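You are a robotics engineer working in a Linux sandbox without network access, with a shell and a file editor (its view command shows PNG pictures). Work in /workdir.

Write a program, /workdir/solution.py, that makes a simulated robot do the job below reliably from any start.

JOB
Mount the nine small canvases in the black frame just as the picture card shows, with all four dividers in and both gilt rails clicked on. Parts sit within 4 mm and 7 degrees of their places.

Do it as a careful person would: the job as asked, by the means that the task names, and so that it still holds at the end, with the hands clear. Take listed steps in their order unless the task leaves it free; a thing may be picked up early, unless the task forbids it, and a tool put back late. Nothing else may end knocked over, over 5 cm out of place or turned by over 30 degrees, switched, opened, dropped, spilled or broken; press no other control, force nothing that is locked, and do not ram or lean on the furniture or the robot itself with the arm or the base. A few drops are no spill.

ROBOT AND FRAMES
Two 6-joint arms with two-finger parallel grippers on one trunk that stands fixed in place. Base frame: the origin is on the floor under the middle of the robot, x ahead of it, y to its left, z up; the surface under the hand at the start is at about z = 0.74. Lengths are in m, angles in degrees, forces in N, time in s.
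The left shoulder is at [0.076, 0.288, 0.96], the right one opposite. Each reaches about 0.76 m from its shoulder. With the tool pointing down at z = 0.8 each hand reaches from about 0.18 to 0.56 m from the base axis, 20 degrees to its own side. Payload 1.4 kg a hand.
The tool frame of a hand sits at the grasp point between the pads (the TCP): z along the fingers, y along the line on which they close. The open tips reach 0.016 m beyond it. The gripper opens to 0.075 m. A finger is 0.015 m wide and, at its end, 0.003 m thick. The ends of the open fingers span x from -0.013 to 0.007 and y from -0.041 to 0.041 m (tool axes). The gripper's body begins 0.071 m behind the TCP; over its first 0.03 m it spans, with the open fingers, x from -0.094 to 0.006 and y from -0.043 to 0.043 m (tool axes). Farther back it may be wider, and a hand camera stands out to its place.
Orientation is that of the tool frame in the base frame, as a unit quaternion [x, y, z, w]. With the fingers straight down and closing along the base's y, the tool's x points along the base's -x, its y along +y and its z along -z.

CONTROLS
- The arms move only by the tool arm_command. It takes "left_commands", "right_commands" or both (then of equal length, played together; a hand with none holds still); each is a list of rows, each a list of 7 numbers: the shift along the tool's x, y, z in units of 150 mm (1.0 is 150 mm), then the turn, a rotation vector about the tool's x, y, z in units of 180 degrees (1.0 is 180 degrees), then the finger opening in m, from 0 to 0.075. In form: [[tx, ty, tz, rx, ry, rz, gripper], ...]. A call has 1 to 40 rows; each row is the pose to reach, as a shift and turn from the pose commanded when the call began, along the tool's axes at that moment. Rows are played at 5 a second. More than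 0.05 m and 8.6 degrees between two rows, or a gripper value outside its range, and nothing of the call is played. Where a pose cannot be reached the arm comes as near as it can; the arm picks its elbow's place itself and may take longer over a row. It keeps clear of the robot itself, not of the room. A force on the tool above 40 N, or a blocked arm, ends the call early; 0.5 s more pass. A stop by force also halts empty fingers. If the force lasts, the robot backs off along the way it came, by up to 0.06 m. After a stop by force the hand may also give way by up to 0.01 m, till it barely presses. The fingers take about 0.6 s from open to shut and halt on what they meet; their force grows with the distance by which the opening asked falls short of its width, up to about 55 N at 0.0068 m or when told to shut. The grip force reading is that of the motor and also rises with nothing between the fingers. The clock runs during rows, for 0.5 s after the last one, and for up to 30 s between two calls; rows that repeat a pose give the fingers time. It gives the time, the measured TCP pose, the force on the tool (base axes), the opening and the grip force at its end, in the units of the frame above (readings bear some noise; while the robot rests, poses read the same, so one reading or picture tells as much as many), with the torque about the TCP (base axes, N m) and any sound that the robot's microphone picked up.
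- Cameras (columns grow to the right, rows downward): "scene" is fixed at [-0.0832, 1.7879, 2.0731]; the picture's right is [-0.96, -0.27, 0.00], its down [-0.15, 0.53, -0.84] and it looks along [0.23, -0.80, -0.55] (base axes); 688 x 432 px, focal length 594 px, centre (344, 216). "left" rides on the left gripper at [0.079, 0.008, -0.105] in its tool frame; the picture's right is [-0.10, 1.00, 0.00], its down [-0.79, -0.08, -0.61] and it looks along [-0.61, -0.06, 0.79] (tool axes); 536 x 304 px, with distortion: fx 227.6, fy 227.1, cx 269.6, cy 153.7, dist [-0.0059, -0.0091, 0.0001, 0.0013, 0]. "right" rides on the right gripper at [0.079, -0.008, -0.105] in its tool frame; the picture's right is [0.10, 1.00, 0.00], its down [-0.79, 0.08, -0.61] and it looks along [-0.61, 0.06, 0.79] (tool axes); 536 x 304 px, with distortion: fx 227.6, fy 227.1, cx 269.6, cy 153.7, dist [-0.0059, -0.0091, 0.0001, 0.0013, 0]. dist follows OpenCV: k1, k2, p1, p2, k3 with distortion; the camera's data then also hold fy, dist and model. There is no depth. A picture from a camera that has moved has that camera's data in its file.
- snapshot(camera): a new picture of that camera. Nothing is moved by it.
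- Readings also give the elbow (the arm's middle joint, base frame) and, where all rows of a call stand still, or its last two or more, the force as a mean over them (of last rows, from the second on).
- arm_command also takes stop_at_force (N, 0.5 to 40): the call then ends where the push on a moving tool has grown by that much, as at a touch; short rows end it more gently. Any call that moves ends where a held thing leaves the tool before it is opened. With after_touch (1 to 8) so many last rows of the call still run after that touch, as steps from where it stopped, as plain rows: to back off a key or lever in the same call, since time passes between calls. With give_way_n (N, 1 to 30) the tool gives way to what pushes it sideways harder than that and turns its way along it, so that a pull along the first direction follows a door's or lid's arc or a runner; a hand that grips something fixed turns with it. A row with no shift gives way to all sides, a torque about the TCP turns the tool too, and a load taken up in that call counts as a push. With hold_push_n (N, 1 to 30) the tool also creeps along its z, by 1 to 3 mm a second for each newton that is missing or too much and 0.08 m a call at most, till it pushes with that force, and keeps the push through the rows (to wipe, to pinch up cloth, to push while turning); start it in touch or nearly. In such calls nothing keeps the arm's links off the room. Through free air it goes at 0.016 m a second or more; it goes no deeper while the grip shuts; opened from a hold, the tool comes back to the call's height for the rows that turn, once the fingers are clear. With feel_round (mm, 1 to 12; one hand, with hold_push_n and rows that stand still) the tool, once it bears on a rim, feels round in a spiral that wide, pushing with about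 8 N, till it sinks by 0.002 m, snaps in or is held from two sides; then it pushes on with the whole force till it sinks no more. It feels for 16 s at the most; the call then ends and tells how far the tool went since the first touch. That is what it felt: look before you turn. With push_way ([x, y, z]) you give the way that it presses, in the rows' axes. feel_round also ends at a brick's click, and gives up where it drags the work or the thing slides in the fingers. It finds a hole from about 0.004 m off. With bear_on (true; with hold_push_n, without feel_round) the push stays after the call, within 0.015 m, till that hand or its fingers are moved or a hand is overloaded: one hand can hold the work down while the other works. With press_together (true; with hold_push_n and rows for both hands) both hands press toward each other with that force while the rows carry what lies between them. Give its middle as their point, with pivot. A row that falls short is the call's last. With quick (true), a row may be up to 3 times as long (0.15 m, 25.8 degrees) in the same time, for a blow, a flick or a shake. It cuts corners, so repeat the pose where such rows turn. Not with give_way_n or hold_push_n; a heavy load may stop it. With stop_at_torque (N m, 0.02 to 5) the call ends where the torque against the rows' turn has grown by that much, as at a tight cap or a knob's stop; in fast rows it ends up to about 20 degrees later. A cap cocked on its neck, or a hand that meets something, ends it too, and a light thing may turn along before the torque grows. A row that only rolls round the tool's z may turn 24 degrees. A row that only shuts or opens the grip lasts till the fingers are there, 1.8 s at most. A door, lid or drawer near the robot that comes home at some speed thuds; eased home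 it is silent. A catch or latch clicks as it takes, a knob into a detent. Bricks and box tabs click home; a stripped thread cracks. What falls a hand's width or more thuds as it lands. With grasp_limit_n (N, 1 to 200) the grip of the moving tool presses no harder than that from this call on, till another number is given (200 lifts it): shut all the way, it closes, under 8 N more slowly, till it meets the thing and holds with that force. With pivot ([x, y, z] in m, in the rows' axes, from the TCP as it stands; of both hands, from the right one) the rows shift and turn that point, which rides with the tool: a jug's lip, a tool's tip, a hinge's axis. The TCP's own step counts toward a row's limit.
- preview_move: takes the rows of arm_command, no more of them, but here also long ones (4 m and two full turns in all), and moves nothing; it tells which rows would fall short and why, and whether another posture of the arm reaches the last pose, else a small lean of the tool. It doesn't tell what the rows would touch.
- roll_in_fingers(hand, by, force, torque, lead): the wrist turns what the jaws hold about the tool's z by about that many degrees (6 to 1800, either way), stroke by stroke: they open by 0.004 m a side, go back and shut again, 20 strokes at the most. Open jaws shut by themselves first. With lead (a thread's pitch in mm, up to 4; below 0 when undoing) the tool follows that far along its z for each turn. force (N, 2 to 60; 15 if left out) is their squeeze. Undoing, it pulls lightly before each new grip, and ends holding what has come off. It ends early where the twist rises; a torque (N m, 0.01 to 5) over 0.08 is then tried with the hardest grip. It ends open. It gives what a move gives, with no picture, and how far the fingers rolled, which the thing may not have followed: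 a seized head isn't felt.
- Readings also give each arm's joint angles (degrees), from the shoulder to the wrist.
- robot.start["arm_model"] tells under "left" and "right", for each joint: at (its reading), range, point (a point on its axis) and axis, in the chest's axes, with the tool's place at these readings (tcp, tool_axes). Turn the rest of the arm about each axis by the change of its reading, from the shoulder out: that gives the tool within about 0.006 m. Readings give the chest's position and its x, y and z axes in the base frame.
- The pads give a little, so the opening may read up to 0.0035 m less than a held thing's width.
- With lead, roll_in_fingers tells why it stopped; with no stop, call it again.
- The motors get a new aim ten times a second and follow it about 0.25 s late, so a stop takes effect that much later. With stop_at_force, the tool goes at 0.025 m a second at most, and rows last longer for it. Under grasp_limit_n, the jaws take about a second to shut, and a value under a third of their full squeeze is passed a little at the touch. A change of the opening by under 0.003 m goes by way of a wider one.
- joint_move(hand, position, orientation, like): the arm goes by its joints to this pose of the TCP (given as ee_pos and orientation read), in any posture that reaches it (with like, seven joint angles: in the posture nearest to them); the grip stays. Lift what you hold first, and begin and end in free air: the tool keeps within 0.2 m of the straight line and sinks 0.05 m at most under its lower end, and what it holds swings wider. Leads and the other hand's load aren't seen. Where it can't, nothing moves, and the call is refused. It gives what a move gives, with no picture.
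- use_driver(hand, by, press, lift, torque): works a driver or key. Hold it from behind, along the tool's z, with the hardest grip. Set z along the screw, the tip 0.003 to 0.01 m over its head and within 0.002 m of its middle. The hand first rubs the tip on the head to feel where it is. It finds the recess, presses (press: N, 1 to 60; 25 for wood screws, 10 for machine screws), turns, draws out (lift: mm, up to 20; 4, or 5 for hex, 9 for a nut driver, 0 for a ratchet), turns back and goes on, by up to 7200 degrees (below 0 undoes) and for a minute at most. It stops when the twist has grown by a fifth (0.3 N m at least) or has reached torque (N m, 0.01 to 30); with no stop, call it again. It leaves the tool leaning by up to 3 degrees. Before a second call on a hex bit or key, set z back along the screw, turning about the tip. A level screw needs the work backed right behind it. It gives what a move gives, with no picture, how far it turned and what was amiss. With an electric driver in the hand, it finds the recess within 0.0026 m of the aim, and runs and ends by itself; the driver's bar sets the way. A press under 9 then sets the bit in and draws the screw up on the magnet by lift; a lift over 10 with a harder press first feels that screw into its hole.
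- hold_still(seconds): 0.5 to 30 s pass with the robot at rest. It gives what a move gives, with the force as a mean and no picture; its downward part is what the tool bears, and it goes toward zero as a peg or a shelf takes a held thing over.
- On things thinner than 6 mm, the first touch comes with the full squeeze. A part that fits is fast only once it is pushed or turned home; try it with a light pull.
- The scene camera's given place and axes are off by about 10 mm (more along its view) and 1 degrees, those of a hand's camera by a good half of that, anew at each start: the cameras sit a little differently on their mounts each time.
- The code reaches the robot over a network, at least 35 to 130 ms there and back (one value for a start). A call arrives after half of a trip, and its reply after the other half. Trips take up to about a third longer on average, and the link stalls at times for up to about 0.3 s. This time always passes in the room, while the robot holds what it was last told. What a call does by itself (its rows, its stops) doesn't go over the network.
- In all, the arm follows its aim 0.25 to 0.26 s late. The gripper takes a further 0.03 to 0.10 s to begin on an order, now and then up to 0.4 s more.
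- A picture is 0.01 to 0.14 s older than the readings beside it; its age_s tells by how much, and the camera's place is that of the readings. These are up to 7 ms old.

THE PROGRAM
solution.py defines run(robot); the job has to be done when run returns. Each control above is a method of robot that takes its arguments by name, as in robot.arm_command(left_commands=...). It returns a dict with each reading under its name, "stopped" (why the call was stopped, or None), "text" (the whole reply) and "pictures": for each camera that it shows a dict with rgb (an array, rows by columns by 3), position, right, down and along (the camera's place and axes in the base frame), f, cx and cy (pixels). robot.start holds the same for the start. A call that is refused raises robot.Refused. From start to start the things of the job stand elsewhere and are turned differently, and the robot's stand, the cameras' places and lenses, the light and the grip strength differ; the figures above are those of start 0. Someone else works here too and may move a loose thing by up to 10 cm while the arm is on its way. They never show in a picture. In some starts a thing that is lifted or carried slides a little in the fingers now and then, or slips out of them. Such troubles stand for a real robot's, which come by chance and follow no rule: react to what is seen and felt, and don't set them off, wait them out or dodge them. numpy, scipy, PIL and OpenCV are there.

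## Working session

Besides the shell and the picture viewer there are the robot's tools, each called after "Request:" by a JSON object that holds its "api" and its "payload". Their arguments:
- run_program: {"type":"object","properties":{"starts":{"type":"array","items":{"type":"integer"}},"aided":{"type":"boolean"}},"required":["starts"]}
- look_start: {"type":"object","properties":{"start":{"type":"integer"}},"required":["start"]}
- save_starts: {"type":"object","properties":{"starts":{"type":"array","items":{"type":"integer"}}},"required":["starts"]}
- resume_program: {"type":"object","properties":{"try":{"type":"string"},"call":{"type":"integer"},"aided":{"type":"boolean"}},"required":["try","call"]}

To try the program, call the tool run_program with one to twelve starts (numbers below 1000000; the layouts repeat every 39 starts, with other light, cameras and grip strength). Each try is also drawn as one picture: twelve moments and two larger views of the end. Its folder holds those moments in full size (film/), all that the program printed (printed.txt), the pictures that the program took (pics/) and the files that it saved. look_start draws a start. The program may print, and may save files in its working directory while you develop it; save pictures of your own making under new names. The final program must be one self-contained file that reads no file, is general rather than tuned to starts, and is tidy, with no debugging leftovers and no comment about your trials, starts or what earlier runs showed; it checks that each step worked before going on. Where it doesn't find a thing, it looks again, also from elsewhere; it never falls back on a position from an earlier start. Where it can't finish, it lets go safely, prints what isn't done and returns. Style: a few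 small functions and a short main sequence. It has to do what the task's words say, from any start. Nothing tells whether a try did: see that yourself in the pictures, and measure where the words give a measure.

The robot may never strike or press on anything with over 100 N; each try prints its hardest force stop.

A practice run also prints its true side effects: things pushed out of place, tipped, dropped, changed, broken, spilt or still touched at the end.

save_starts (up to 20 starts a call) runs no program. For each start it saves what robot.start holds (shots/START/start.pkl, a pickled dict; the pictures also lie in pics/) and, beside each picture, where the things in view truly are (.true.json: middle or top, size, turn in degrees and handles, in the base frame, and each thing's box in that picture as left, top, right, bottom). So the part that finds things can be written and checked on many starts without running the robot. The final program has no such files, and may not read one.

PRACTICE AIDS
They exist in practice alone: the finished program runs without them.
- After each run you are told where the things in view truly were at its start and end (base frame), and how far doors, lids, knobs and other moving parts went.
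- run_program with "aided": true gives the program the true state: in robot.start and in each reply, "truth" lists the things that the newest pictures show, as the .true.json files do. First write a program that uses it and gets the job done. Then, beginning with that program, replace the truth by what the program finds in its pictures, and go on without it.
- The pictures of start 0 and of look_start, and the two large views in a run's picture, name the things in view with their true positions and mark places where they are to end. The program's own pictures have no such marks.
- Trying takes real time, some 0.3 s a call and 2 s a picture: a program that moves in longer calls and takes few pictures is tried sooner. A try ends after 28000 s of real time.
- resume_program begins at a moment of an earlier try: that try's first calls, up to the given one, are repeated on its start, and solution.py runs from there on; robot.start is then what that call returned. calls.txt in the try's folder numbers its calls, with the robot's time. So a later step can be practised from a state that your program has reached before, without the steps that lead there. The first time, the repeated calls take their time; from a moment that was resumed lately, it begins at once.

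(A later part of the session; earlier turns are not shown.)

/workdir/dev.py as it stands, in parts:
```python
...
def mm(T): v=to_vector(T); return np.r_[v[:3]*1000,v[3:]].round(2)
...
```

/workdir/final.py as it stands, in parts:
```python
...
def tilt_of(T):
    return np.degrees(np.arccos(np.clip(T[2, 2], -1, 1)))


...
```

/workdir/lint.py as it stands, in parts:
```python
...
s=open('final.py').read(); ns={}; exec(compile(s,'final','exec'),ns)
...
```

```bash
cd /workdir && ls && grep -n "tilt_of" -r src dev.py build.py && cat build.py && cat dev.py
```

```text
V.pkl
__pycache__
bars.npy
build.py
chk1.pkl
chk2.pkl
data.py
dev.py
e.py
ed1.py
ed2.py
ed3.py
edges.py
exp.py
exp_div.py
exp_f.py
exp_f2.py
exp_ins.py
exp_s.py
exp_s.txt
final.py
full.py
full_033.py
geo.py
kin.py
lab.py
lg.sh
lib_dev.py
lint.py
moved.py
o1.txt
o2.txt
pics
pv.py
runs
shots
solution.py
src
src_022
src_023
src_026
src_033
src_036
src_037
src_038
start0
sub.py
t1.py
t10.py
t11.py
t12.py
t13.py
t14.py
t15.py
t16.py
t17.py
t18.py
t19.py
t2.py
t20.py
t21.py
t22.py
t23.py
t24.py
t25.py
t26.py
t27.py
t28.py
t29.py
t3.py
t30.py
t31.py
t32.py
t33.py
t34.py
t35.py
t36.py
t37.py
t38.py
t39.py
t4.py
t40.py
t41.py
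t42.py
t43.py
t44.py
t45.py
t46.py
t47.py
t48.py
t49.py
t5.py
t50.py
t51.py
t6.py
t7.py
t8.py
t9.py
tex.pkl
true.pkl
trunkfit.pkl
trunkxy.pkl
v
src/60_job.py:515:    say('%.0f' % max(a.reply['time_s'] for a in bench.arms), 'PLAN', part.shape.name, '%.1f' % cost, arm.name, 'side %.0f lean %.0f' % (yaw_of(grip), 180 - tilt_of(grip)), mm(part.pose)[[0, 1, 2, 5]].round(), mm(target)[[0, 1, 2, 5]].round(), final and not aside, 'askew' * bool(part.askew))  # DEV
src/10_base.py:73:def tilt_of(T):
dev.py:68:    return 'T(%.0f %.0f %.0f tilt %.0f/%.0f)'%(*d,t['tilt'],tilt_of(T))
# concatenates the sources without the DEV lines into final.py
import glob
s=''.join(open(f).read() for f in sorted(glob.glob('/workdir/src/[0-9]*.py')))
s=''.join(l for l in s.splitlines(True) if not l.rstrip().endswith('# DEV'))
open('/workdir/final.py','w').write(s); compile(s,'final','exec')
print(len(s.splitlines()),'lines; longest',max(map(len,s.splitlines())),'over 100:',sum(len(l)>100 for l in s.splitlines()))
full=''.join(open(f).read() for f in sorted(glob.glob('/workdir/src/[0-9]*.py')))
dev=''.join(l for l in open('/workdir/dev.py') if not l.startswith('for _f in'))
open('/workdir/full.py','w').write(full+'\n\n'+dev)
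# dev harness: loads the sources, adds logging
import glob,pickle,time,os,sys,json
for _f in sorted(glob.glob('/workdir/src/[0-9]*.py')): exec(compile(open(_f).read(),_f,'exec'))
np.set_printoptions(suppress=True,linewidth=200,precision=2)
def mm(T): v=to_vector(T); return np.r_[v[:3]*1000,v[3:]].round(2)
def say(*a):
    with open('log.txt','a') as f: print(*a,file=f)
def draw(view,items,K=2,gam=0.6):
    im=cv2.resize((255*np.clip(view.rgb/255.,0,1)**gam).astype(np.uint8),None,fx=K,fy=K,interpolation=cv2.INTER_CUBIC)
    for i,(s,T) in enumerate(items):
        P,n,c=view.edges(s,T,items[:i]+items[i+1:])
        if len(P)==0: continue
        uv=view.pixels(apply(T,P)); off,st=find_edges(view.sharp,uv,n,c,2)
        for u,o,w in zip(uv,off,st):
            cv2.circle(im,tuple(np.round(((u+.5)*K-.5)*8).astype(int)),6,(0,255,0) if abs(o)<1 and w>10 else (255,0,0),-1,cv2.LINE_AA,3)
    return im
def wr(n,im): cv2.imwrite(n,im[...,::-1])
def things(arm):
    return arm.robot.snapshot(camera=arm.name)['truth']
def tpose(t): return flat(t['centre'][0],t['centre'][1],t['foot_top_z'][0],t['yaw'])
_VIEWS=[]; TAG=['']
def _look(self):
    r=self.robot.snapshot(camera=self.name); p=r['pictures'][self.name]; self.listen(r)
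    if r.get('heard'): say('   HEARD in snapshot',r['heard'])
    with open('views.pkl','ab') as f: pickle.dump(dict(n=len(_VIEWS),arm=self.name,p={k:v for k,v in p.items() if k!='rgb'},base=self.base,reading=self.reading,offsets=self.offsets,mount=self.mount,gap=self.gap,truth=r.get('truth'),tag=TAG[0],time=self.reply['time_s']),f)
    _VIEWS.append(1); v=View(p,self.hand,self.mount,self.gap); v.n=len(_VIEWS)-1; v.truth=r.get('truth'); return v
Arm.look=_look
def views(d,final=False):
    out=[]; fs=[f for f in sorted(glob.glob(d+'/pics/*.png'),key=lambda f:int(f.split('/')[-1].split('_')[0])) if '/000_' not in f]
    with open(d+'/views.pkl','rb') as f:
        while True:
            try: out.append(pickle.load(f))
            except EOFError: break
    last={m['arm']:m for m in out}
    for m,f in zip(out,fs):
        m['file']=f
        if final: m.update({k:v for k,v in last[m['arm']].items() if k in('offsets','mount','base')})
    return out
def mkview(m):
    base=np.array([.06,.3 if m['arm']=='left' else -.3,.96])
    v=View(dict(m['p'],rgb=cv2.imread(m['file'])[...,::-1].copy()),forward(m.get('base',base),joints(base,m['reading'])+m['offsets']),m['mount'],m['gap']); v.n=m['n']; v.truth=m['truth']; return v
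def grid(ims,c):
    h=max(i.shape[0] for i in ims); w=max(i.shape[1] for i in ims); o=np.zeros(((len(ims)+c-1)//c*h,c*w,3),np.uint8)
    for k,i in enumerate(ims): o[k//c*h:k//c*h+i.shape[0],k%c*w:k%c*w+i.shape[1]]=i
    return o
def truth_in_frame(view,shape,place):
    if not getattr(view,'truth',None): return ''
    try:
        F=tpose([t for t in view.truth if 'frame' in t['name']][0]); S=F@place
        nm={SHORT:'short divider',LONG:'long divider'}.get(shape,shape.name)
        t=min((t for t in view.truth if t['name']==nm),key=lambda t:np.linalg.norm(t['centre']-S[:3,3]))
        d=apply(inverse(S),np.array(t['centre']))*1000
        return 'TRUE(%.0f %.0f z %.0f..%.0f yaw %.0f)'%(d[0],d[1],(t['foot_top_z'][0]-BENCH-place[2,3])*1000,(t['foot_top_z'][1]-BENCH-place[2,3]-shape.height)*1000,(t['yaw']-yaw_of(S)+90)%180-90)
    except Exception as e: return 'TRUE?'
def report(bench,part,vs):
    nm={SHORT:'short divider',LONG:'long divider'}.get(part.shape,part.shape.name)
    ts=[t for v in vs for t in (v.truth or []) if t['name']==nm]
    if not ts: return say('  seen',nm,mm(part.pose)[[0,1,2,5]])
    t=min(ts,key=lambda t:np.linalg.norm(t['centre']-part.pose[:3,3])); e=mm(inverse(tpose(t))@part.pose)[[0,1,2,5]]
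    say('  seen',nm,mm(part.pose)[[0,1,2,5]].round(0),'err',e.round(0))
def truth_of(view,shape,T):
    if not getattr(view,'truth',None): return ''
    nm={SHORT:'short divider',LONG:'long divider'}.get(shape,shape.name)
    ts=[t for t in view.truth if t['name']==nm]
    if not ts: return 'T?'
    t=min(ts,key=lambda t:np.linalg.norm(t['centre']-T[:3,3]))
    d=apply(inverse(T),np.array(t['centre']))*1000-[0,0,shape.height*500]
    return 'T(%.0f %.0f %.0f tilt %.0f/%.0f)'%(*d,t['tilt'],tilt_of(T))
_note=Arm.note
def _n(self,reply):
    _note(self,reply)
    t=[l for l in reply.get('text','').split('\n') if l.strip() and not re.match(r'(left|right)_[a-z_ ]+: [-\[0-9]|time_s|chest|stops so far|(left|right) joints allow',l)]
    if VERBOSE[0] and hasattr(self,'aim'): say('      call',getattr(self.robot,'n',0),self.name,'%.1f'%reply['time_s'],mm(self.reading)[:3],'trunk %.3f'%room_to_trunk(self.hand),'lim %.0f'%self.reaches(self.hand), reply[self.name+'_joint angles'])
    if t and reply is not self.robot.start: say('   TEXT',self.name,' | '.join(t)[:400])
Arm.note=_n
_travel=Arm.travel
def _t(self,T):
    if self.reply['time_s']>CAP[0]: CAP[0]=1e9; raise Lost('dev time cap')
    _travel(self,T)
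Arm.travel=_t
CAP=[3000]; VERBOSE=[0]; RESUME=[None]
class Counted:
    def __init__(s,r,n=0): s.r=r; s.n=n; s.start=r.start; s.Refused=r.Refused
    def __getattr__(s,k):
        def f(**a): s.n+=1; return getattr(s.r,k)(**a)
        return f
SHAPES={s.name:s for s in (FRAME,*BARS,*CANVASES)}
def checkpoint(bench,part=None):
    class P(pickle.Pickler):
        def persistent_id(s,o):
            if isinstance(o,Shape): return ('shape',o.name)
            if isinstance(o,Arm): return ('arm',bench.arms.index(o))
            if isinstance(o,Part): return ('part',bench.parts.index(o))
            if isinstance(o,Counted): return ('robot',0)
    n=bench.left.robot.n
    with open('state_%d.pkl'%n,'wb') as f: P(f).dump((bench.__dict__,[dict(a.__dict__,reply={k:v for k,v in a.reply.items() if k!='pictures'}) for a in bench.arms],[p.__dict__ for p in bench.parts]))
    say('CHECKPOINT',n,part and part.shape.name)
def restore(robot,path):
    b=Bench.__new__(Bench); arms=[Arm.__new__(Arm) for _ in range(2)]; parts=[Part(RAIL) for _ in range(15)]
    class U(pickle.Unpickler):
        def persistent_load(s,p): return {'shape':SHAPES,'arm':arms,'part':parts,'robot':[robot]}[p[0]][p[1]]
    d,A,Ps=U(open(path,'rb')).load(); b.__dict__.update(d)
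    for o,x in zip(arms+parts,A+Ps): o.__dict__.update(x)
    b.set_place(parts[0],parts[0].place); return b
_run=run
def run(robot):
    import traceback
    global Bench,prepare
    robot=Counted(robot)
    try:
        if RESUME[0]:
            robot.n=int(RESUME[0].split('_')[-1][:-4]); b=restore(robot,'/workdir/runs/'+RESUME[0]); Bench=lambda r:b; prepare=lambda b:0
        _run(robot)
    except Exception: say(traceback.format_exc()); print('FAILED',traceback.format_exc()[-300:])
    say('END cpu %.0f calls %d'%(time.process_time(),robot.n))
```

```bash
cd /workdir && sed -n 60,85p src/10_base.py
```

```text
def to_vector(T):
    return np.r_[T[:3, 3], Rotation.from_matrix(T[:3, :3]).as_rotvec(degrees=True)]


def from_vector(v):
    return shift(*v[:3]) @ turn(*v[3:])


def yaw_of(T):
    return np.degrees(np.arctan2(-T[0, 1], T[1, 1]))


def tilt_of(T):
    return np.degrees(np.arccos(np.clip(T[2, 2], -1, 1)))


def levelled(T, z):
    return flat(T[0, 3], T[1, 3], z, yaw_of(T))


def distance(A, B):
    return np.linalg.norm(A[:2, 3] - B[:2, 3])


def unit(v):
```

```bash
cd /workdir && python3 - <<'E'
p='src/10_base.py'; s=open(p).read()
blk="def tilt_of(T):\n    return np.degrees(np.arccos(np.clip(T[2, 2], -1, 1)))\n\n\n"
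assert blk in s
open(p,'w').write(s.replace(blk,''))
d=open('dev.py').read()
d=d.replace("def mm(T):","def tilt_of(T): return np.degrees(np.arccos(np.clip(T[2, 2], -1, 1)))\ndef mm(T):",1)
open('dev.py','w').write(d)
E
python3 build.py && python3 lint.py; python3 -m pyflakes final.py 2>/dev/null | head; sed -n 1,700p final.py
```

```text
1994 lines; longest 100 over 100: 0
undefined a top
undefined b top
undefined k top
undefined shape top
undefined T top
undefined box top
undefined row top
undefined column top
undefined x top
undefined y top
undefined d top
undefined side top
undefined z top
undefined choice top
unused local T boxes_at
unused local image find_edges
unused local line find_edges
unused local along find_edges
unused local pixel edges
unused local marks find_card
unused local ys best
unused local views read_card
unused local card read_card
unused local patch find_glare
unused local q pressed
unused local moved errors
unused local point grips
unused local opening hand_points
unused local y outline
unused local but loose
unused local eyes lambda
unused local station read_card
unused local T lambda
unused local wanted adopt
unused local arm genexpr
unused local kinds forget
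unused local arms locate
unused local kind see_loose
unused local bench opening_for
unused local hand opening_for
unused local tip hook_pose
unused local bearing hook_pose
unused local x way_for_frame
unused local y way_for_frame
unused local way slide_frame
unused local rim stroke
unused local pivot stroke
unused local seat jog
unused local give insert
unused local taken open_places
unused local yaws open_places
long insert 28
unused def run
long fit 28
unused global run
"""Mounts nine canvases, four dividers and two gilt rails in the black frame.

The hand cameras find every part by fitting a box model to its edges. Each part is lined up
with its place by sight while it is held, set down, and looked at again before the next one.
"""
import collections
import contextlib
import itertools
import re

import cv2
import numpy as np
from scipy.optimize import least_squares, linear_sum_assignment
from scipy.spatial import KDTree
from scipy.spatial.transform import Rotation

BENCH, REST_HEIGHT = 0.74, 0.012


class Trouble(Exception):
    """A step did not work."""


class Lost(Exception):
    """Something is not found, however it is looked for."""


# ---------------------------------------------------------------- poses (4 x 4, metres, degrees)

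def pose(rotation=np.eye(3), at=(0, 0, 0)):
    result = np.eye(4)
    result[:3, :3], result[:3, 3] = rotation, at
    return result


def shift(x, y, z):
    return pose(at=(x, y, z))


def turn(x, y, z):
    return pose(cv2.Rodrigues(np.radians([float(x), y, z]))[0])


def flat(x, y, z, yaw):
    return shift(x, y, z) @ turn(0, 0, yaw)


def inverse(T):
    return pose(T[:3, :3].T, -T[:3, :3].T @ T[:3, 3])


def apply(T, points):
    return points @ T[:3, :3].T + T[:3, 3]


def carried(poses, points):
    """The points as each one of a stack of poses carries them."""
    return np.einsum('...ij,kj->...ki', poses[..., :3, :3], points) + poses[..., None, :3, 3]


def to_vector(T):
    return np.r_[T[:3, 3], Rotation.from_matrix(T[:3, :3]).as_rotvec(degrees=True)]


def from_vector(v):
    return shift(*v[:3]) @ turn(*v[3:])


def yaw_of(T):
    return np.degrees(np.arctan2(-T[0, 1], T[1, 1]))


def levelled(T, z):
    return flat(T[0, 3], T[1, 3], z, yaw_of(T))


def distance(A, B):
    return np.linalg.norm(A[:2, 3] - B[:2, 3])


def unit(v):
    return v / (np.linalg.norm(v, axis=-1, keepdims=True) + 1e-12)


def hand_at(x, y, z, yaw=0.0, lean=0.0):
    """The fingers point down and lean forward, the camera is behind them; yaw 0 faces ahead."""
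    return flat(x, y, z, yaw) @ turn(0, 180 - lean, 0)


# ---------------------------------------------------------------- arm kinematics

SHOULDER_OUT, UPPER_ARM, FOREARM, WRIST = 0.02, 0.264, (0.245, 0.06), 0.074
TCP_FROM_WRIST = (0.044, 0.0, 0.1663)
LIMITS = np.array([[-120, 120], [-80, 112], [20, 170], [-82, 83], [-80, 80], [-112, 112]])


def forward(base, q):
    """The TCP's pose at the joint angles q: swing, shoulder, elbow, pitch, side, roll."""
    return (flat(*base, q[0]) @ shift(SHOULDER_OUT, 0, 0) @ turn(0, q[1], 0)
            @ shift(0, 0, UPPER_ARM) @ turn(0, q[2] - 90, 0) @ shift(FOREARM[0], 0, FOREARM[1])
            @ turn(0, q[3] - 90, 0) @ shift(0, 0, -WRIST) @ turn(q[4], 0, 0) @ turn(0, 0, q[5])
            @ turn(0, 180, 0) @ shift(*TCP_FROM_WRIST))


def joints(base, T):
    """The joint angles for a pose or a stack of poses; beyond reach the elbow overstretches."""
    x_axis, z_axis = T[..., :3, 0], T[..., :3, 2]
    wrist = T[..., :3, 3] - T[..., :3, :3] @ TCP_FROM_WRIST - base
    swing = np.arctan2(wrist[..., 1], wrist[..., 0])
    c, s = np.cos(swing), np.sin(swing)
    side = np.arcsin(np.clip(c * z_axis[..., 1] - s * z_axis[..., 0], -1, 1))
    lean = np.arctan2(c * z_axis[..., 0] + s * z_axis[..., 1], -z_axis[..., 2])
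    ahead = np.stack([c * np.cos(lean), s * np.cos(lean), np.sin(lean)], -1)
    roll = np.arctan2(-np.sum(x_axis * np.cross(ahead, z_axis), -1), -np.sum(x_axis * ahead, -1))
    out = np.hypot(wrist[..., 0], wrist[..., 1]) - SHOULDER_OUT - WRIST * np.sin(lean)
    up = wrist[..., 2] + WRIST * np.cos(lean)
    length = np.hypot(*FOREARM)
    cosine = (out ** 2 + up ** 2 - UPPER_ARM ** 2 - length ** 2) / (2 * UPPER_ARM * length)
    bend = np.arccos(np.clip(cosine, -1, 1))
    shoulder = np.arctan2(out, up) - np.arctan2(length * np.sin(bend),
                                                UPPER_ARM + length * np.cos(bend))
    elbow = bend + np.arctan2(FOREARM[1], FOREARM[0]) - np.maximum(cosine - 1, 0)
    pitch = np.pi - lean - shoulder - elbow
    return np.degrees(np.stack([swing, shoulder, elbow, pitch, side, roll], -1))


def margin(base, T, offsets):
    """Degrees left to the nearest joint limit, or mm to full stretch; below zero out of reach."""
    q = joints(base, T) - offsets
    bend = np.radians(q[..., 2]) - np.arctan2(FOREARM[1], FOREARM[0])
    slack = 2000 * UPPER_ARM * (1 - np.cos(bend / 2))
    return np.minimum(np.minimum(q - LIMITS[:, 0], LIMITS[:, 1] - q).min(-1), slack)


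def room_to_trunk(T):
    """Roughly how far a hand is from the robot's own body."""
    points = carried(T, np.array([(0.051, 0, -0.064), (-0.022, 0, -0.037), (-0.03, 0, -0.164)]))
    x, y, z = np.moveaxis(points, -1, 0)
    beside = np.hypot(np.maximum(np.abs(y) - 0.466, 0), np.maximum(np.abs(z - 0.865) - 0.088, 0))
    room = np.hypot(np.maximum(x - 0.281, 0), beside) + 0.3 * np.minimum(x - 0.281, 0)
    return (room + [0.047, 0.018, 0.013]).min(-1)


def room_to_card(card, points, taper=50):
    """Roughly how far a set of points is from the leaning picture card. A small taper keeps
    them off the space beside it too."""
    x, y, z = np.moveaxis(apply(inverse(card), points), -1, 0)
    before = 0.5 * z - 0.866 * (y + 0.08)
    return np.maximum(before + taper * np.maximum(np.abs(x - 0.056) - 0.225, 0), z - 0.27).min(-1)


# ---------------------------------------------------------------- the things, as boxes

class Shape:
    """A body of boxes (x0, x1, y0, y1, z0, z1 in mm, colour), with points along its edges.
    Loose boxes hide what is behind them but give no edges."""

    def __init__(self, name, boxes, step=0.002, ground=(130, 132, 135), loose=()):
        self.name, self.ground, self.motif = name, np.array(ground, float), None
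        every = [*boxes, *loose]
        self.boxes = np.array([np.sort(np.reshape(box[:6], (3, 2))).T for box in every]) / 1000
        self.colours = np.array([box[6] for box in every], float)
        self.half = self.boxes[:, 1, :2].max(0)
        self.height = self.boxes[:, 1, 2].max()
        self.points, self.tangents = self.edge_points(self.boxes[:len(boxes)], step)

    def edge_points(self, boxes, step):
        """Points along those edges of the boxes that are edges of the body, and their ways."""
        points, axes = [], []
        for (low, high), axis, u, v in itertools.product(boxes, range(3), (0, 1), (0, 1)):
            count = int((high - low)[axis] / step + 0.5)
            points += [low + np.roll([(k + 0.5) / count, u, v], axis) * (high - low)
                       for k in range(count)]
            axes += [axis] * count
        points, axes, eye = np.array(points), np.array(axes), np.eye(3)
        filled = 0
        for u, v in itertools.product((-2e-5, 2e-5), repeat=2):
            near = (points + u * eye[(axes + 1) % 3] + v * eye[(axes + 2) % 3])[:, None]
            filled += ((near > self.boxes[:, 0]) & (near < self.boxes[:, 1])).all(2).any(1)
        return points[filled % 2 == 1], eye[axes[filled % 2 == 1]]

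    def boxes_at(self, T):
        """The boxes of the body where it lies square at a pose."""
        return [(*np.ravel(1000 * apply(T, box).T), colour)
                for box, colour in zip(self.boxes, self.colours)]

    def hit(self, origin, rays):
        """Where each ray first meets the body (as a multiple of the ray) and the colour there."""
        slopes = (1 / np.where(np.abs(rays) < 1e-9, 1e-9, rays)).astype(np.float32)[:, None]
        boxes = (self.boxes - origin).astype(np.float32)
        first, second = boxes[:, 0] * slopes, boxes[:, 1] * slopes
        entries = np.minimum(first, second)
        enter, leave = entries.max(2), np.maximum(first, second).min(2)
        reach = np.where((enter <= leave) & (enter > 0), enter, np.inf)
        rows, box = np.arange(len(rays)), reach.argmin(1)
        reach, colour = reach[rows, box], self.colours[box]
        top, sides = colour, colour * np.where(colour.max(1) < 70, 0.25, 0.55)[:, None]
        if self.motif is not None:
            x, y, _ = (origin + rays * np.minimum(reach, 9)[:, None]).T
            top = self.motif[tuple(np.clip(12.5 + 500 * np.array([-y, x]), 0, 24).astype(int))]
        return reach, np.where(entries[rows, box].argmax(1)[:, None] == 2, top, sides)


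BLACK, BACKING, GREY = (50, 50, 54), (90, 90, 94), (145, 145, 150)
WHITE, GOLD, WOOD = (205, 203, 192), (190, 155, 45), (105, 75, 50)


def between_notches(end, width):
    return (-end, -33 - width / 2), (-33 + width / 2, 33 - width / 2), (33 + width / 2, end)


def frame_boxes():
    """The backing, the title plate, and the rim with its slots for the dividers."""
    boxes = [(-92.5, 92.5, -92.5, 92.5, 0, 6, BACKING),
             (-35.3, 35.3, -118.3, -103.8, 16, 16.3, GOLD)]
    for s in (1, -1):
        boxes += [(-122, 122, s * 99.5, s * 122, 0, 16, BLACK),
                  (s * 105.5, s * 122, -99.5, 99.5, 0, 16, BLACK),
                  (-105.5, 105.5, s * 92.5, s * 99.5, 0, 6, BLACK),
                  (s * 92.5, s * 105.5, -92.5, 92.5, 0, 11, BLACK)]
        boxes += [(a, b, s * 92.5, s * 99.5, 6, 16, BLACK) for a, b in between_notches(105.5, 15)]
        boxes += [(s * 92.5, s * 105.5, a, b, 11, 16, BLACK) for a, b in between_notches(92.5, 15)]
    return boxes


def canvas(name, colour, *strokes):
    """A canvas with its motif: strokes of (colour, width or 0 to fill, x, y, ...) in mm."""
    shape = Shape(name + ' canvas', [(-25, 25, -25, 25, 0, 22, colour)])
    motif = np.full((200, 200, 3), colour, np.uint8)
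    for paint, width, *corners in strokes:
        corners = np.int32(4 * np.reshape(corners, (-1, 2)))
        if width:
            cv2.polylines(motif, [np.r_[corners, corners[-1:]]], False, paint, int(4 * width))
        else:
            cv2.fillPoly(motif, [corners], paint)
    small = cv2.resize(np.float32(motif), (25, 25), interpolation=cv2.INTER_AREA)
    shape.motif = cv2.GaussianBlur(small, (0, 0), 0.6)
    return shape


FRAME = Shape('frame', frame_boxes(), 0.004)
SHORT = Shape('grey divider', [(-6.8, 6.8, -98, 98, 0, 5, GREY)]
              + [(-6.8, 6.8, a, b, 5, 10, GREY) for a, b in between_notches(98, 16.4)],
              ground=(85, 85, 85))
LONG = Shape('white divider', [(-6.9, 6.9, -104, 104, 5, 10, WHITE)]
             + [(-6.9, 6.9, a, b, 0, 5, WHITE) for a, b in between_notches(91.5, 16)],
             ground=(115, 115, 115))
RAIL = Shape('gilt rail', [(-8.7, 8.7, -100, 100, 0, 14, GOLD)])
DIVIDERS, BARS = (SHORT, LONG), (SHORT, LONG, RAIL)
ON_REST = [(shape, shift(0.044 * k - 0.066, 0, REST_HEIGHT))
           for k, shape in enumerate(2 * DIVIDERS)]
FULL_REST = Shape('rest', [(-85, 85, -70, 70, 0, 12, WOOD)]
                  + [box for shape, T in ON_REST for box in shape.boxes_at(T)], 0.004)

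SNOW, DARK, PURPLE, TEAL = (240, 235, 225), (70, 35, 20), (95, 50, 146), (15, 152, 153)
YELLOW, ORANGE, GREEN, RED = (232, 190, 45), (235, 110, 45), (54, 152, 38), (208, 43, 34)
CANVASES = (
    canvas('moon', PURPLE, (SNOW, 23, 18, 16.5), (PURPLE, 20, 24.5, 13), (SNOW, 4, 40, 9),
           (SNOW, 4, 43.5, 24), (SNOW, 0, 18, 50, 23.5, 43, 29, 50)),
    canvas('cloud', (224, 122, 160), (SNOW, 13, 11, 21, 39, 21), (SNOW, 21, 25, 16.5),
           (YELLOW, 78, 28.5, 82)),
    canvas('bird', (245, 130, 37), (DARK, 2.2, 4, 8.5, 10, 9, 13.5, 14, 17, 9, 23, 8.5),
           (DARK, 2.2, 24, 16, 30, 16.5, 33.5, 21.5, 37, 16.5, 43, 16),
           ((120, 35, 30), 0, 19, 50, 24.5, 44, 30.5, 50)),
    canvas('mountain', (27, 86, 172), (SNOW, 0, 6, 0, 42.5, 0, 34.5, 13, 27, 4.5, 18, 15),
           (TEAL, 15, 0, 50, 50, 50)),
    canvas('sun', YELLOW, (ORANGE, 25, 26.5, 39.5), (ORANGE, 2, 26.5, 7, 26.5, 22),
           (ORANGE, 2, 11, 12, 18, 24.5), (ORANGE, 2, 42, 12, 35, 24.5),
           (ORANGE, 2, 2, 25, 12, 31), (ORANGE, 2, 50, 26, 41, 31),
           (GREEN, 0, 0, 46, 29, 39, 50, 41.5, 50, 50, 0, 50)),
    canvas('barn', RED, (SNOW, 0, 15, 28, 34, 28, 34, 50, 15, 50), (RED, 1.5, 15, 28, 34, 51),
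           (RED, 1.5, 34, 28, 15, 51)),
    canvas('lake', TEAL, (SNOW, 0, 23.5, 5.5, 23.5, 30, 39, 30),
           (DARK, 0, 10.5, 31.5, 40.5, 31.5, 35, 40.5, 16.5, 40.5)),
    canvas('tree', GREEN, (DARK, 5, 25, 35, 25, 44), ((20, 70, 30), 0, 25, 3.5, 12, 35, 38.5, 35)),
    canvas('field', (126, 78, 41), *(((215, 165, 90), 1.8, 25 + 4.8 * k, 0, 25 + 14.2 * k, 50)
                                     for k in np.arange(-2.5, 3))))


# ---------------------------------------------------------------- pictures

FINGER_OUTLINE = np.array([(-50.2, 2.3, -35.9), (-7.3, -0.2, 12.4), (4.9, 0.5, 15.9),
                           (6.4, 2.6, 14), (6.1, 7.6, -12.4), (6.4, 23, -50.2),
                           (11.7, 19.8, -60.9)]) / 1000
FINGER_ROOT = np.array([(6, 0, -60), (-60, 0, -60), (6, 0, 15)]) / 1000


def sample(image, pixels):
    rows = pixels.astype(np.float32).reshape(len(pixels), -1, 2)
    values = cv2.remap(image, rows, None, cv2.INTER_LINEAR, borderMode=cv2.BORDER_REPLICATE)
    return values.reshape(pixels.shape[:-1] + image.shape[2:])


def balanced(rgb):
    """The picture without its colour cast."""
    pixels = cv2.blur(rgb, (5, 5))[:220:4, ::4].reshape(-1, 3) + 1
    level = pixels.mean(1)
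    grey = (np.ptp(pixels, axis=1) < 0.35 * level) & (level > 40) & (level < 200)
    cast = np.median(pixels[grey] / level[grey, None], 0) if grey.any() else 1
    return rgb / np.float32(cast)


def find_edges(image, pixels, normals, contrast, search):
    """The offset along each normal to the best step of the given colour, and its strength."""
    steps = np.arange(-search - 1.5, search + 1.6, 0.5)
    line = pixels[:, None] + steps[None, :, None] * normals[:, None]
< truncated lines 363-484 >
... and, where that is not good enough, from nudged guesses."""
        fits = [self.fit(shape, guess, spread, others)]
        if fits[0][1] < enough:
            fits += [self.fit(shape, guess @ nudge, spread, others) for nudge in nudges]
        best = max(fits, key=lambda fit: fit[1])
        return best if best[1] > fits[0][1] + 0.15 else fits[0]

    def slide(self, shape, T, reach, play, others=()):
        """Slides a bar along itself to where its ends and notches show best; gives how well."""
        offsets, scores = np.arange(-reach, reach + 1e-6, 0.0007), []
        marks = shape.points[(shape.tangents[:, 0] == 1) & (np.abs(shape.points[:, 0]) < 0.0045)
                             & (shape.points[:, 2] > 0.004)]
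        scene, back = [(shape, T), *others], inverse(self.camera)
        for line in marks.reshape(-1, np.sum((marks[:, 1:] == marks[0, 1:]).all(1)), 3):
            middle = apply(back @ T, line.mean(0))
            along = (back @ T)[:3, 1] * 0.0004
            depth, colour = self.cast(scene, np.array([middle, middle - along, middle + along]))
            if depth[0] < 0.997 or np.linalg.norm(colour[2] - colour[1]) < 20:
                continue
            pixels = self.pixels(apply(T, line + offsets[:, None, None] * [0, 1, 0]))
            across = unit(pixels[-1] - pixels[0])
            before, after = (sample(self.sharp, pixels + s * across) for s in (-1, 1))
            step = (after - before) @ unit(colour[2] - colour[1]) / ((after + before).mean(2) + 40)
            score = np.tanh(np.median(step, 1) / 0.2)
            scores.append(np.where(self.shows(pixels).all(1), score, 0.15))
        scores = np.array(scores or [0 * offsets])
        nearby = cv2.dilate(scores, np.ones((1, 2 * int(play / 0.0007) + 1)))
        total = (0.9 * nearby + 0.1 * scores).mean(0)
        best = np.argmax(total - 0.05 * (offsets / reach) ** 2)
        return T @ shift(0, offsets[best], 0), total[best]


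# ---------------------------------------------------------------- finding things

Sighting = collections.namedtuple('Sighting', 'quality shape pose eye')


def peaks(score, apart, least, most):
    """The highest local maxima as (score, row, column)."""
    highest = cv2.dilate(score, np.ones(apart, np.uint8))
    rows, columns = np.nonzero((score >= highest) & (score > least))
    found = []
    for value, row, column in sorted(zip(score[rows, columns], rows, columns), reverse=True):
        if all(abs(row - r) > apart[0] / 2 or abs(column - c) > apart[1] / 2 for _, r, c in found):
            found.append((value, row, column))
            if len(found) == most:
                break
    return found


def on_map(plane, cells, pitch, row, column):
    return plane @ shift((column - (cells - 1) / 2) * pitch, ((cells - 1) / 2 - row) * pitch, 0)


def sighted(eye, T, z):
    """The level pose at height z on the line of sight to T."""
    return flat(*(eye + (T[:3, 3] - eye) * (z - eye[2]) / (T[2, 3] - eye[2])), yaw_of(T))


def sweep(view, feature, plane, reach, pitch, yaws, rate, apart):
    """Turns a top view through the yaws and gives the poses that are rated best, best first."""
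    cells = int(2 * reach / pitch)
    top, shown = view.flattened(feature, plane, cells, pitch)
    top, found = np.where(shown, top, np.nan).astype(np.float32), []
    for yaw in yaws:
        matrix = cv2.getRotationMatrix2D(((cells - 1) / 2,) * 2, -float(yaw), 1)
        score = rate(cv2.warpAffine(top, matrix, (cells, cells), borderValue=np.nan))
        found += [(value, on_map(plane @ turn(0, 0, yaw), cells, pitch, row, column))
                  for value, row, column in peaks(score, apart, 0.4, 8)]
    return [T for _, T in sorted(found, key=lambda item: -item[0])]


def dark_squares(top):
    """How much each place of a top view looks like the middle of the frame."""
    total = 0
    for axis, side in itertools.product((0, 1), (1, -1)):
        step = np.roll(top, 2 * side, axis) - np.roll(top, -2 * side, axis)
        step = np.nan_to_num(np.clip(step / 0.5, 0, 1), nan=0.2)
        step = cv2.blur(cv2.dilate(step, np.ones((5, 1) if axis == 0 else (1, 5))),
                        (56, 1) if axis == 0 else (1, 56))
        total = total + np.roll(step, 30 * side, axis) / 4
    return total


def shows_plate(view, frame):
    """Whether the title plate is where this pose of the frame has it."""
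    line = np.linspace((-0.03, -0.111, 0.016), (0.03, -0.111, 0.016), 12)
    plate, beside = (view.pixels(apply(frame, line + (x, 0, 0))) for x in (0, 0.07))
    tint = [sample(view.soft, pixels) @ [0.5, 0.5, -1] for pixels in (plate, beside)]
    return np.mean((tint[0] > tint[1] + 15) & view.shows(plate)) > 0.4


def find_frame(view, body, around, slack, last=None):
    """The frame's pose and how well it fits; slack is how far the camera's pose may be off.
    Its title plate tells its quarter turn, or else the pose that it last had."""
    tried, best, spread = [], (None, 0.0), slack * np.array([0.03, 0.03, 0.03, 8, 8, 8])
    for T in sweep(view, np.log(view.soft.max(2) + 15), flat(*around[:2], BENCH + 0.012, 0),
                   0.4, 0.004, range(0, 90, 4), dark_squares, (15, 15)):
        if len(tried) < 4 and best[1] < 0.6 and all(distance(T, other) > 0.03 for other in tried):
            tried.append(T)
            rough = [view.fit(body, levelled(T, BENCH), spread, (), searches)[0] for searches in
                     ((20, 20, 14, 14, 10, 6, 4), (10, 10, 8, 8, 6, 4), (6, 6, 6, 5, 5, 4))]
            for guess, yaw in itertools.product(rough, (0, 90, 180, 270)):
                seen, quality = view.fit(body, guess @ turn(0, 0, yaw), spread, (), (4, 3, 2))
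                upright = (shows_plate(view, seen) if last is None
                           else seen[:3, 0] @ last[:3, 0] > 0.7)
                if quality > best[1] and upright:
                    best = seen, quality
    return best


def support(view, T):
    """The height that a divider lies at: its wooden rest shows beside it."""
    lines = np.array([np.linspace((x, -0.045, 0), (x, 0.045, 0), 12) for x in (-0.022, 0.022)])
    colours = sample(view.soft, view.pixels(apply(levelled(T, BENCH + 0.004), lines)))
    wood = (colours[..., 0] - colours[..., 2] > 0.2 * colours[..., 0] + 3).mean(1)
    return BENCH + REST_HEIGHT * (wood.max() > 0.6)


def fit_bar(view, shape, guess, reach, others=()):
    """Fits a bar across, then along itself; gives its pose and the share of edges that agree."""
    T, _ = view.fit(shape, guess, (0.01, 0.001, 0.0005, 0.3, 0.3, 4), others, (12, 8, 5, 3))
    T, _ = view.slide(shape, T, reach, 0.0015 if shape is SHORT else 0.0035, others)
    return view.fit(shape, T, (0.003, 0.003, 0.002, 0.3, 0.3, 1), others, (4, 3, 2))


def rate_bar(view, shape, T, sides):
    """A quality from a bar's sides, its ends and notches, and its colour."""
    ends = view.slide(shape, T, 0.003, 0.0015)[1]
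    top = np.linspace((0, -0.094, shape.height), (0, 0.094, shape.height), 30)
    line = view.pixels(apply(T, top))
    colours, shown = sample(view.sharp, line), view.shows(line)
    tinted = colours @ [0.5, 0.5, -1] > 0.17 * colours.max(1)
    golden = tinted & (np.abs(colours[:, 1] / (colours[:, 0] + 1) - 0.88) < 0.2)
    right = shown & (golden if shape is RAIL else ~tinted)
    if shape is LONG:
        around, in_view = view.flattened(view.soft.min(2), T, 24, 0.01)
        right &= colours.min(1) > min(1.2 * np.percentile(around[in_view | ~in_view.any()], 60),
                                      0.9 * around.max())
    if right.sum() < max(15, 0.85 * shown.sum()) or ends < 0.33:
        return 0.0
    return sides * (0.5 + 0.5 * right.mean()) * min(0.6 + 0.6 * ends, 1)


def divider_kind(view, T):
    """Grey or white, from close by: only a grey one has its notches on top, as dark steps."""
    line = view.pixels(apply(T, np.linspace((0, -0.065, 0.01), (0, 0.065, 0.01), 261)))
    level, shown = np.log(sample(view.sharp.mean(2), line) + 10), view.shows(line)
    dips = (np.minimum(level[:-20], level[20:]) - level[10:-10])[shown[:-20] & shown[20:]]
    return SHORT if dips.max(initial=0) > 0.35 else LONG if shown.mean() > 0.8 else None


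def find_bars(view, shapes, around, reach, heights):
    """Sightings of the dividers or of the rails near a point. Heights gives what else than the
    bench or the rest a bar may lie on."""
    red, green, blue = view.sharp.transpose(2, 0, 1)
    if RAIL in shapes:
        feature, beside = (2 * green - red - blue) / (view.sharp.mean(2) + 30) * 1.5, 10
    else:
        feature, beside = np.log(view.sharp.min(2) + 15), 6

    def ridges(top):
        middle = np.minimum(np.roll(top, 1, 1), np.roll(top, -1, 1))
        ridge = middle - np.maximum(np.roll(top, beside, 1), np.roll(top, -beside, 1))
        return cv2.blur(np.nan_to_num(np.clip(ridge / 0.2, 0, 1), nan=0.1), (3, 96))

    tried, found, eye = [], [], view.camera[:3, 3]
    for T in sweep(view, feature, flat(*around[:2], BENCH + 0.018, 0), reach + 0.1, 0.002,
                   range(0, 180, 3), ridges, (61, 11)):
        known = any((abs(inverse(other) @ T)[:2, 3] < (0.02, 0.15)).all() for other in tried)
        if len(tried) < 8 and not known:
            tried.append(T)
            likely = BENCH if RAIL in shapes else support(view, T)
            for z, shape in itertools.product((likely, *heights(T)), shapes):
                guess = sighted(eye, T, z + shape.height) @ shift(0, 0, -shape.height)
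                seen, sides = fit_bar(view, shape, guess, 0.06)
                weight = 1.15 if z == likely > BENCH else 1 - 3 * (z - BENCH)
                quality = weight * rate_bar(view, shape, seen, sides)
                found.append(Sighting(quality, shape, seen, eye))
    return found


def find_rest(views, sightings):
    """The pose of the rest with all four dividers on it, from sightings of some, and its fit."""
    fits, spread = [(None, 0.0)], (0.005, 0.02, 0.002, 0.5, 0.5, 3)
    for seen in [seen for seen in sightings if seen.shape in DIVIDERS][:4]:
        T = sighted(seen.eye, seen.pose, BENCH + REST_HEIGHT)
        T = T @ turn(0, 0, 180 * (T[1, 0] > 0))
        for guess in (T @ inverse(place) for _, place in ON_REST):
            points = apply(guess, FULL_REST.points)
            view = max(views, key=lambda view: view.shows(view.pixels(points)).mean()
                       + 0.5 * unit(view.camera[:3, 3] - guess[:3, 3])[2])
            fits.append(view.fit(FULL_REST, guess, spread, (), (12, 8, 8, 5, 3, 2)))
    return max(fits, key=lambda fit: fit[1])


def match_motif(view, shape, top, slack, scale=1.0):
    """How well a canvas's motif shows on a plane near its origin, and where."""
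    cells, pitch, motif = 23 + 2 * slack, 0.002 * scale, shape.motif[1:-1, 1:-1]
    patch, shown = view.flattened(view.sharp, top, 2 * cells, pitch / 2)
    patch = cv2.resize(patch, (cells, cells), interpolation=cv2.INTER_AREA)
    whole = np.full((23, 23), 1 / 23 ** 2, np.float32)
    score = (cv2.matchTemplate(patch, motif, cv2.TM_CCOEFF_NORMED)
             - 4 * (1 - cv2.matchTemplate(patch, motif, cv2.TM_CCORR_NORMED))
             - 3 * (1 - cv2.matchTemplate(np.float32(shown[::2, ::2]), whole, cv2.TM_CCORR)))
    row, column = np.unravel_index(score.argmax(), score.shape)
    return score[row, column], on_map(top, len(score), pitch, row, column)


def motif_turns(view, shape, T):
    """How well the motif shows on a canvas at a pose, and at its three quarter turns. Where
    sunlight lies on the canvas, the pose's own turn has the benefit of the doubt."""
    top = T @ shift(0, 0, shape.height)
    scores = [match_motif(view, shape, top @ turn(0, 0, 90 * k), 1)[0] for k in range(4)]
    sunlit = np.mean(view.flattened(view.picture['rgb'].max(2), top, 12, 0.004)[0] > 235) > 0.05
    return np.array([max(scores[0], 0.35) if sunlit else scores[0], *scores[1:]])


def find_canvas(view, shape, around, reach, heights):
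    """Sightings of a canvas near a point; a patch with just its colour and size is a weak one."""
    plane, cells = flat(*around[:2], BENCH + 0.017, 0), int(2 * reach / 0.005) + 10
    top, shown = view.flattened(view.soft, plane, cells, 0.005)
    tint, wanted = top - top.mean(2, keepdims=True), shape.colours[0] - shape.colours[0].mean()
    vivid = np.ptp(top, axis=2) > 0.25 * top.max(2) + 5
    alike = np.float32((unit(tint) @ unit(wanted) > 0.93) & vivid & shown)
    share = cv2.blur(alike, (10, 10)) - 0.5 * cv2.blur(alike, (22, 22))
    found, eye, spread = [], view.camera[:3, 3], (0.005, 0.005, 0.002, 0.5, 0.5, 8)
    for likeness, row, column in peaks(share, (11, 11), 0.3, 4):
        patch = on_map(plane, cells, 0.005, row, column)
        found.append(Sighting(0.4 * likeness, shape, levelled(patch, BENCH), eye))
        for z in (BENCH, *heights(patch)):
            T = sighted(eye, patch, z + 0.017) @ shift(0, 0, 0.005)
            matches = [match_motif(view, shape, T @ turn(0, 0, yaw), 9) for yaw in range(0, 360, 8)]
            score, T = max(matches, key=lambda match: match[0])
            if score > 0.25:
                T, edges = view.fit(shape, T @ shift(0, 0, -shape.height), spread, (), (5, 3, 2))
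                motif = match_motif(view, shape, T @ shift(0, 0, shape.height), 1)[0]
                quality = max(min(edges + 0.2, motif) * (0.9 + 0.1 * edges),
                              0.6 * edges * (motif > 0.2))
                found.append(Sighting(quality * (1 - z + BENCH), shape, T, eye))
    return found


CARD_SCALE = 1.065
CELLS = [(0.066 * column, -0.066 * row) for row in (-1, 0, 1) for column in (-1, 0, 1)]
CARD_MARKS = (
    [(x + d, y + d) for x, y in CELLS for d in (-0.017, 0.017)],
    [(x, y) for x in (-0.08, 0, 0.08) for y in (-0.033, 0.033)] + [(-0.13, 0), (0, -0.133)],
    [(x, y) for x in (-0.107, 0.107) for y in (-0.085, 0, 0.085)] + [(0, -0.111)],
    [(x, y) for x in (-0.1, -0.06, 0.06, 0.1) for y in (-0.111, 0.111)])


def on_card(card):
    """The plane of the card's drawing, from the pose of the point under its middle."""
    return card @ shift(0, 0, 0.138) @ turn(60, 0, 0)


def colour_maps(view):
    """Where a picture is coloured, white, golden and black, in the order of the card's marks."""
    top = view.soft.max(2)
    level, vivid = np.median(top[view.clear > 0]), np.ptp(view.soft, axis=2) > 0.35 * top + 5
    kinds = (vivid, ~vivid & (top > level), vivid & (view.soft @ [-1, 2, -1] > 0.2 * top),
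             top < 0.55 * level)
    return [cv2.blur(np.float32(kind) - 0.5, (5, 5)) * view.clear for kind in kinds]


def find_card(views):
    """Where the card's drawing stands: coloured tiles, white dividers, gold rails, black frame."""
    marks = [apply(on_card(pose()), CARD_SCALE * np.c_[m, np.zeros(len(m))]) for m in CARD_MARKS]
    layers = [(view, *layer) for view in views for layer in zip(colour_maps(view), marks)]

    def best(xs, ys, yaws):
        spots = np.array([[(x, y, BENCH)] for x in xs for y in ys])
```

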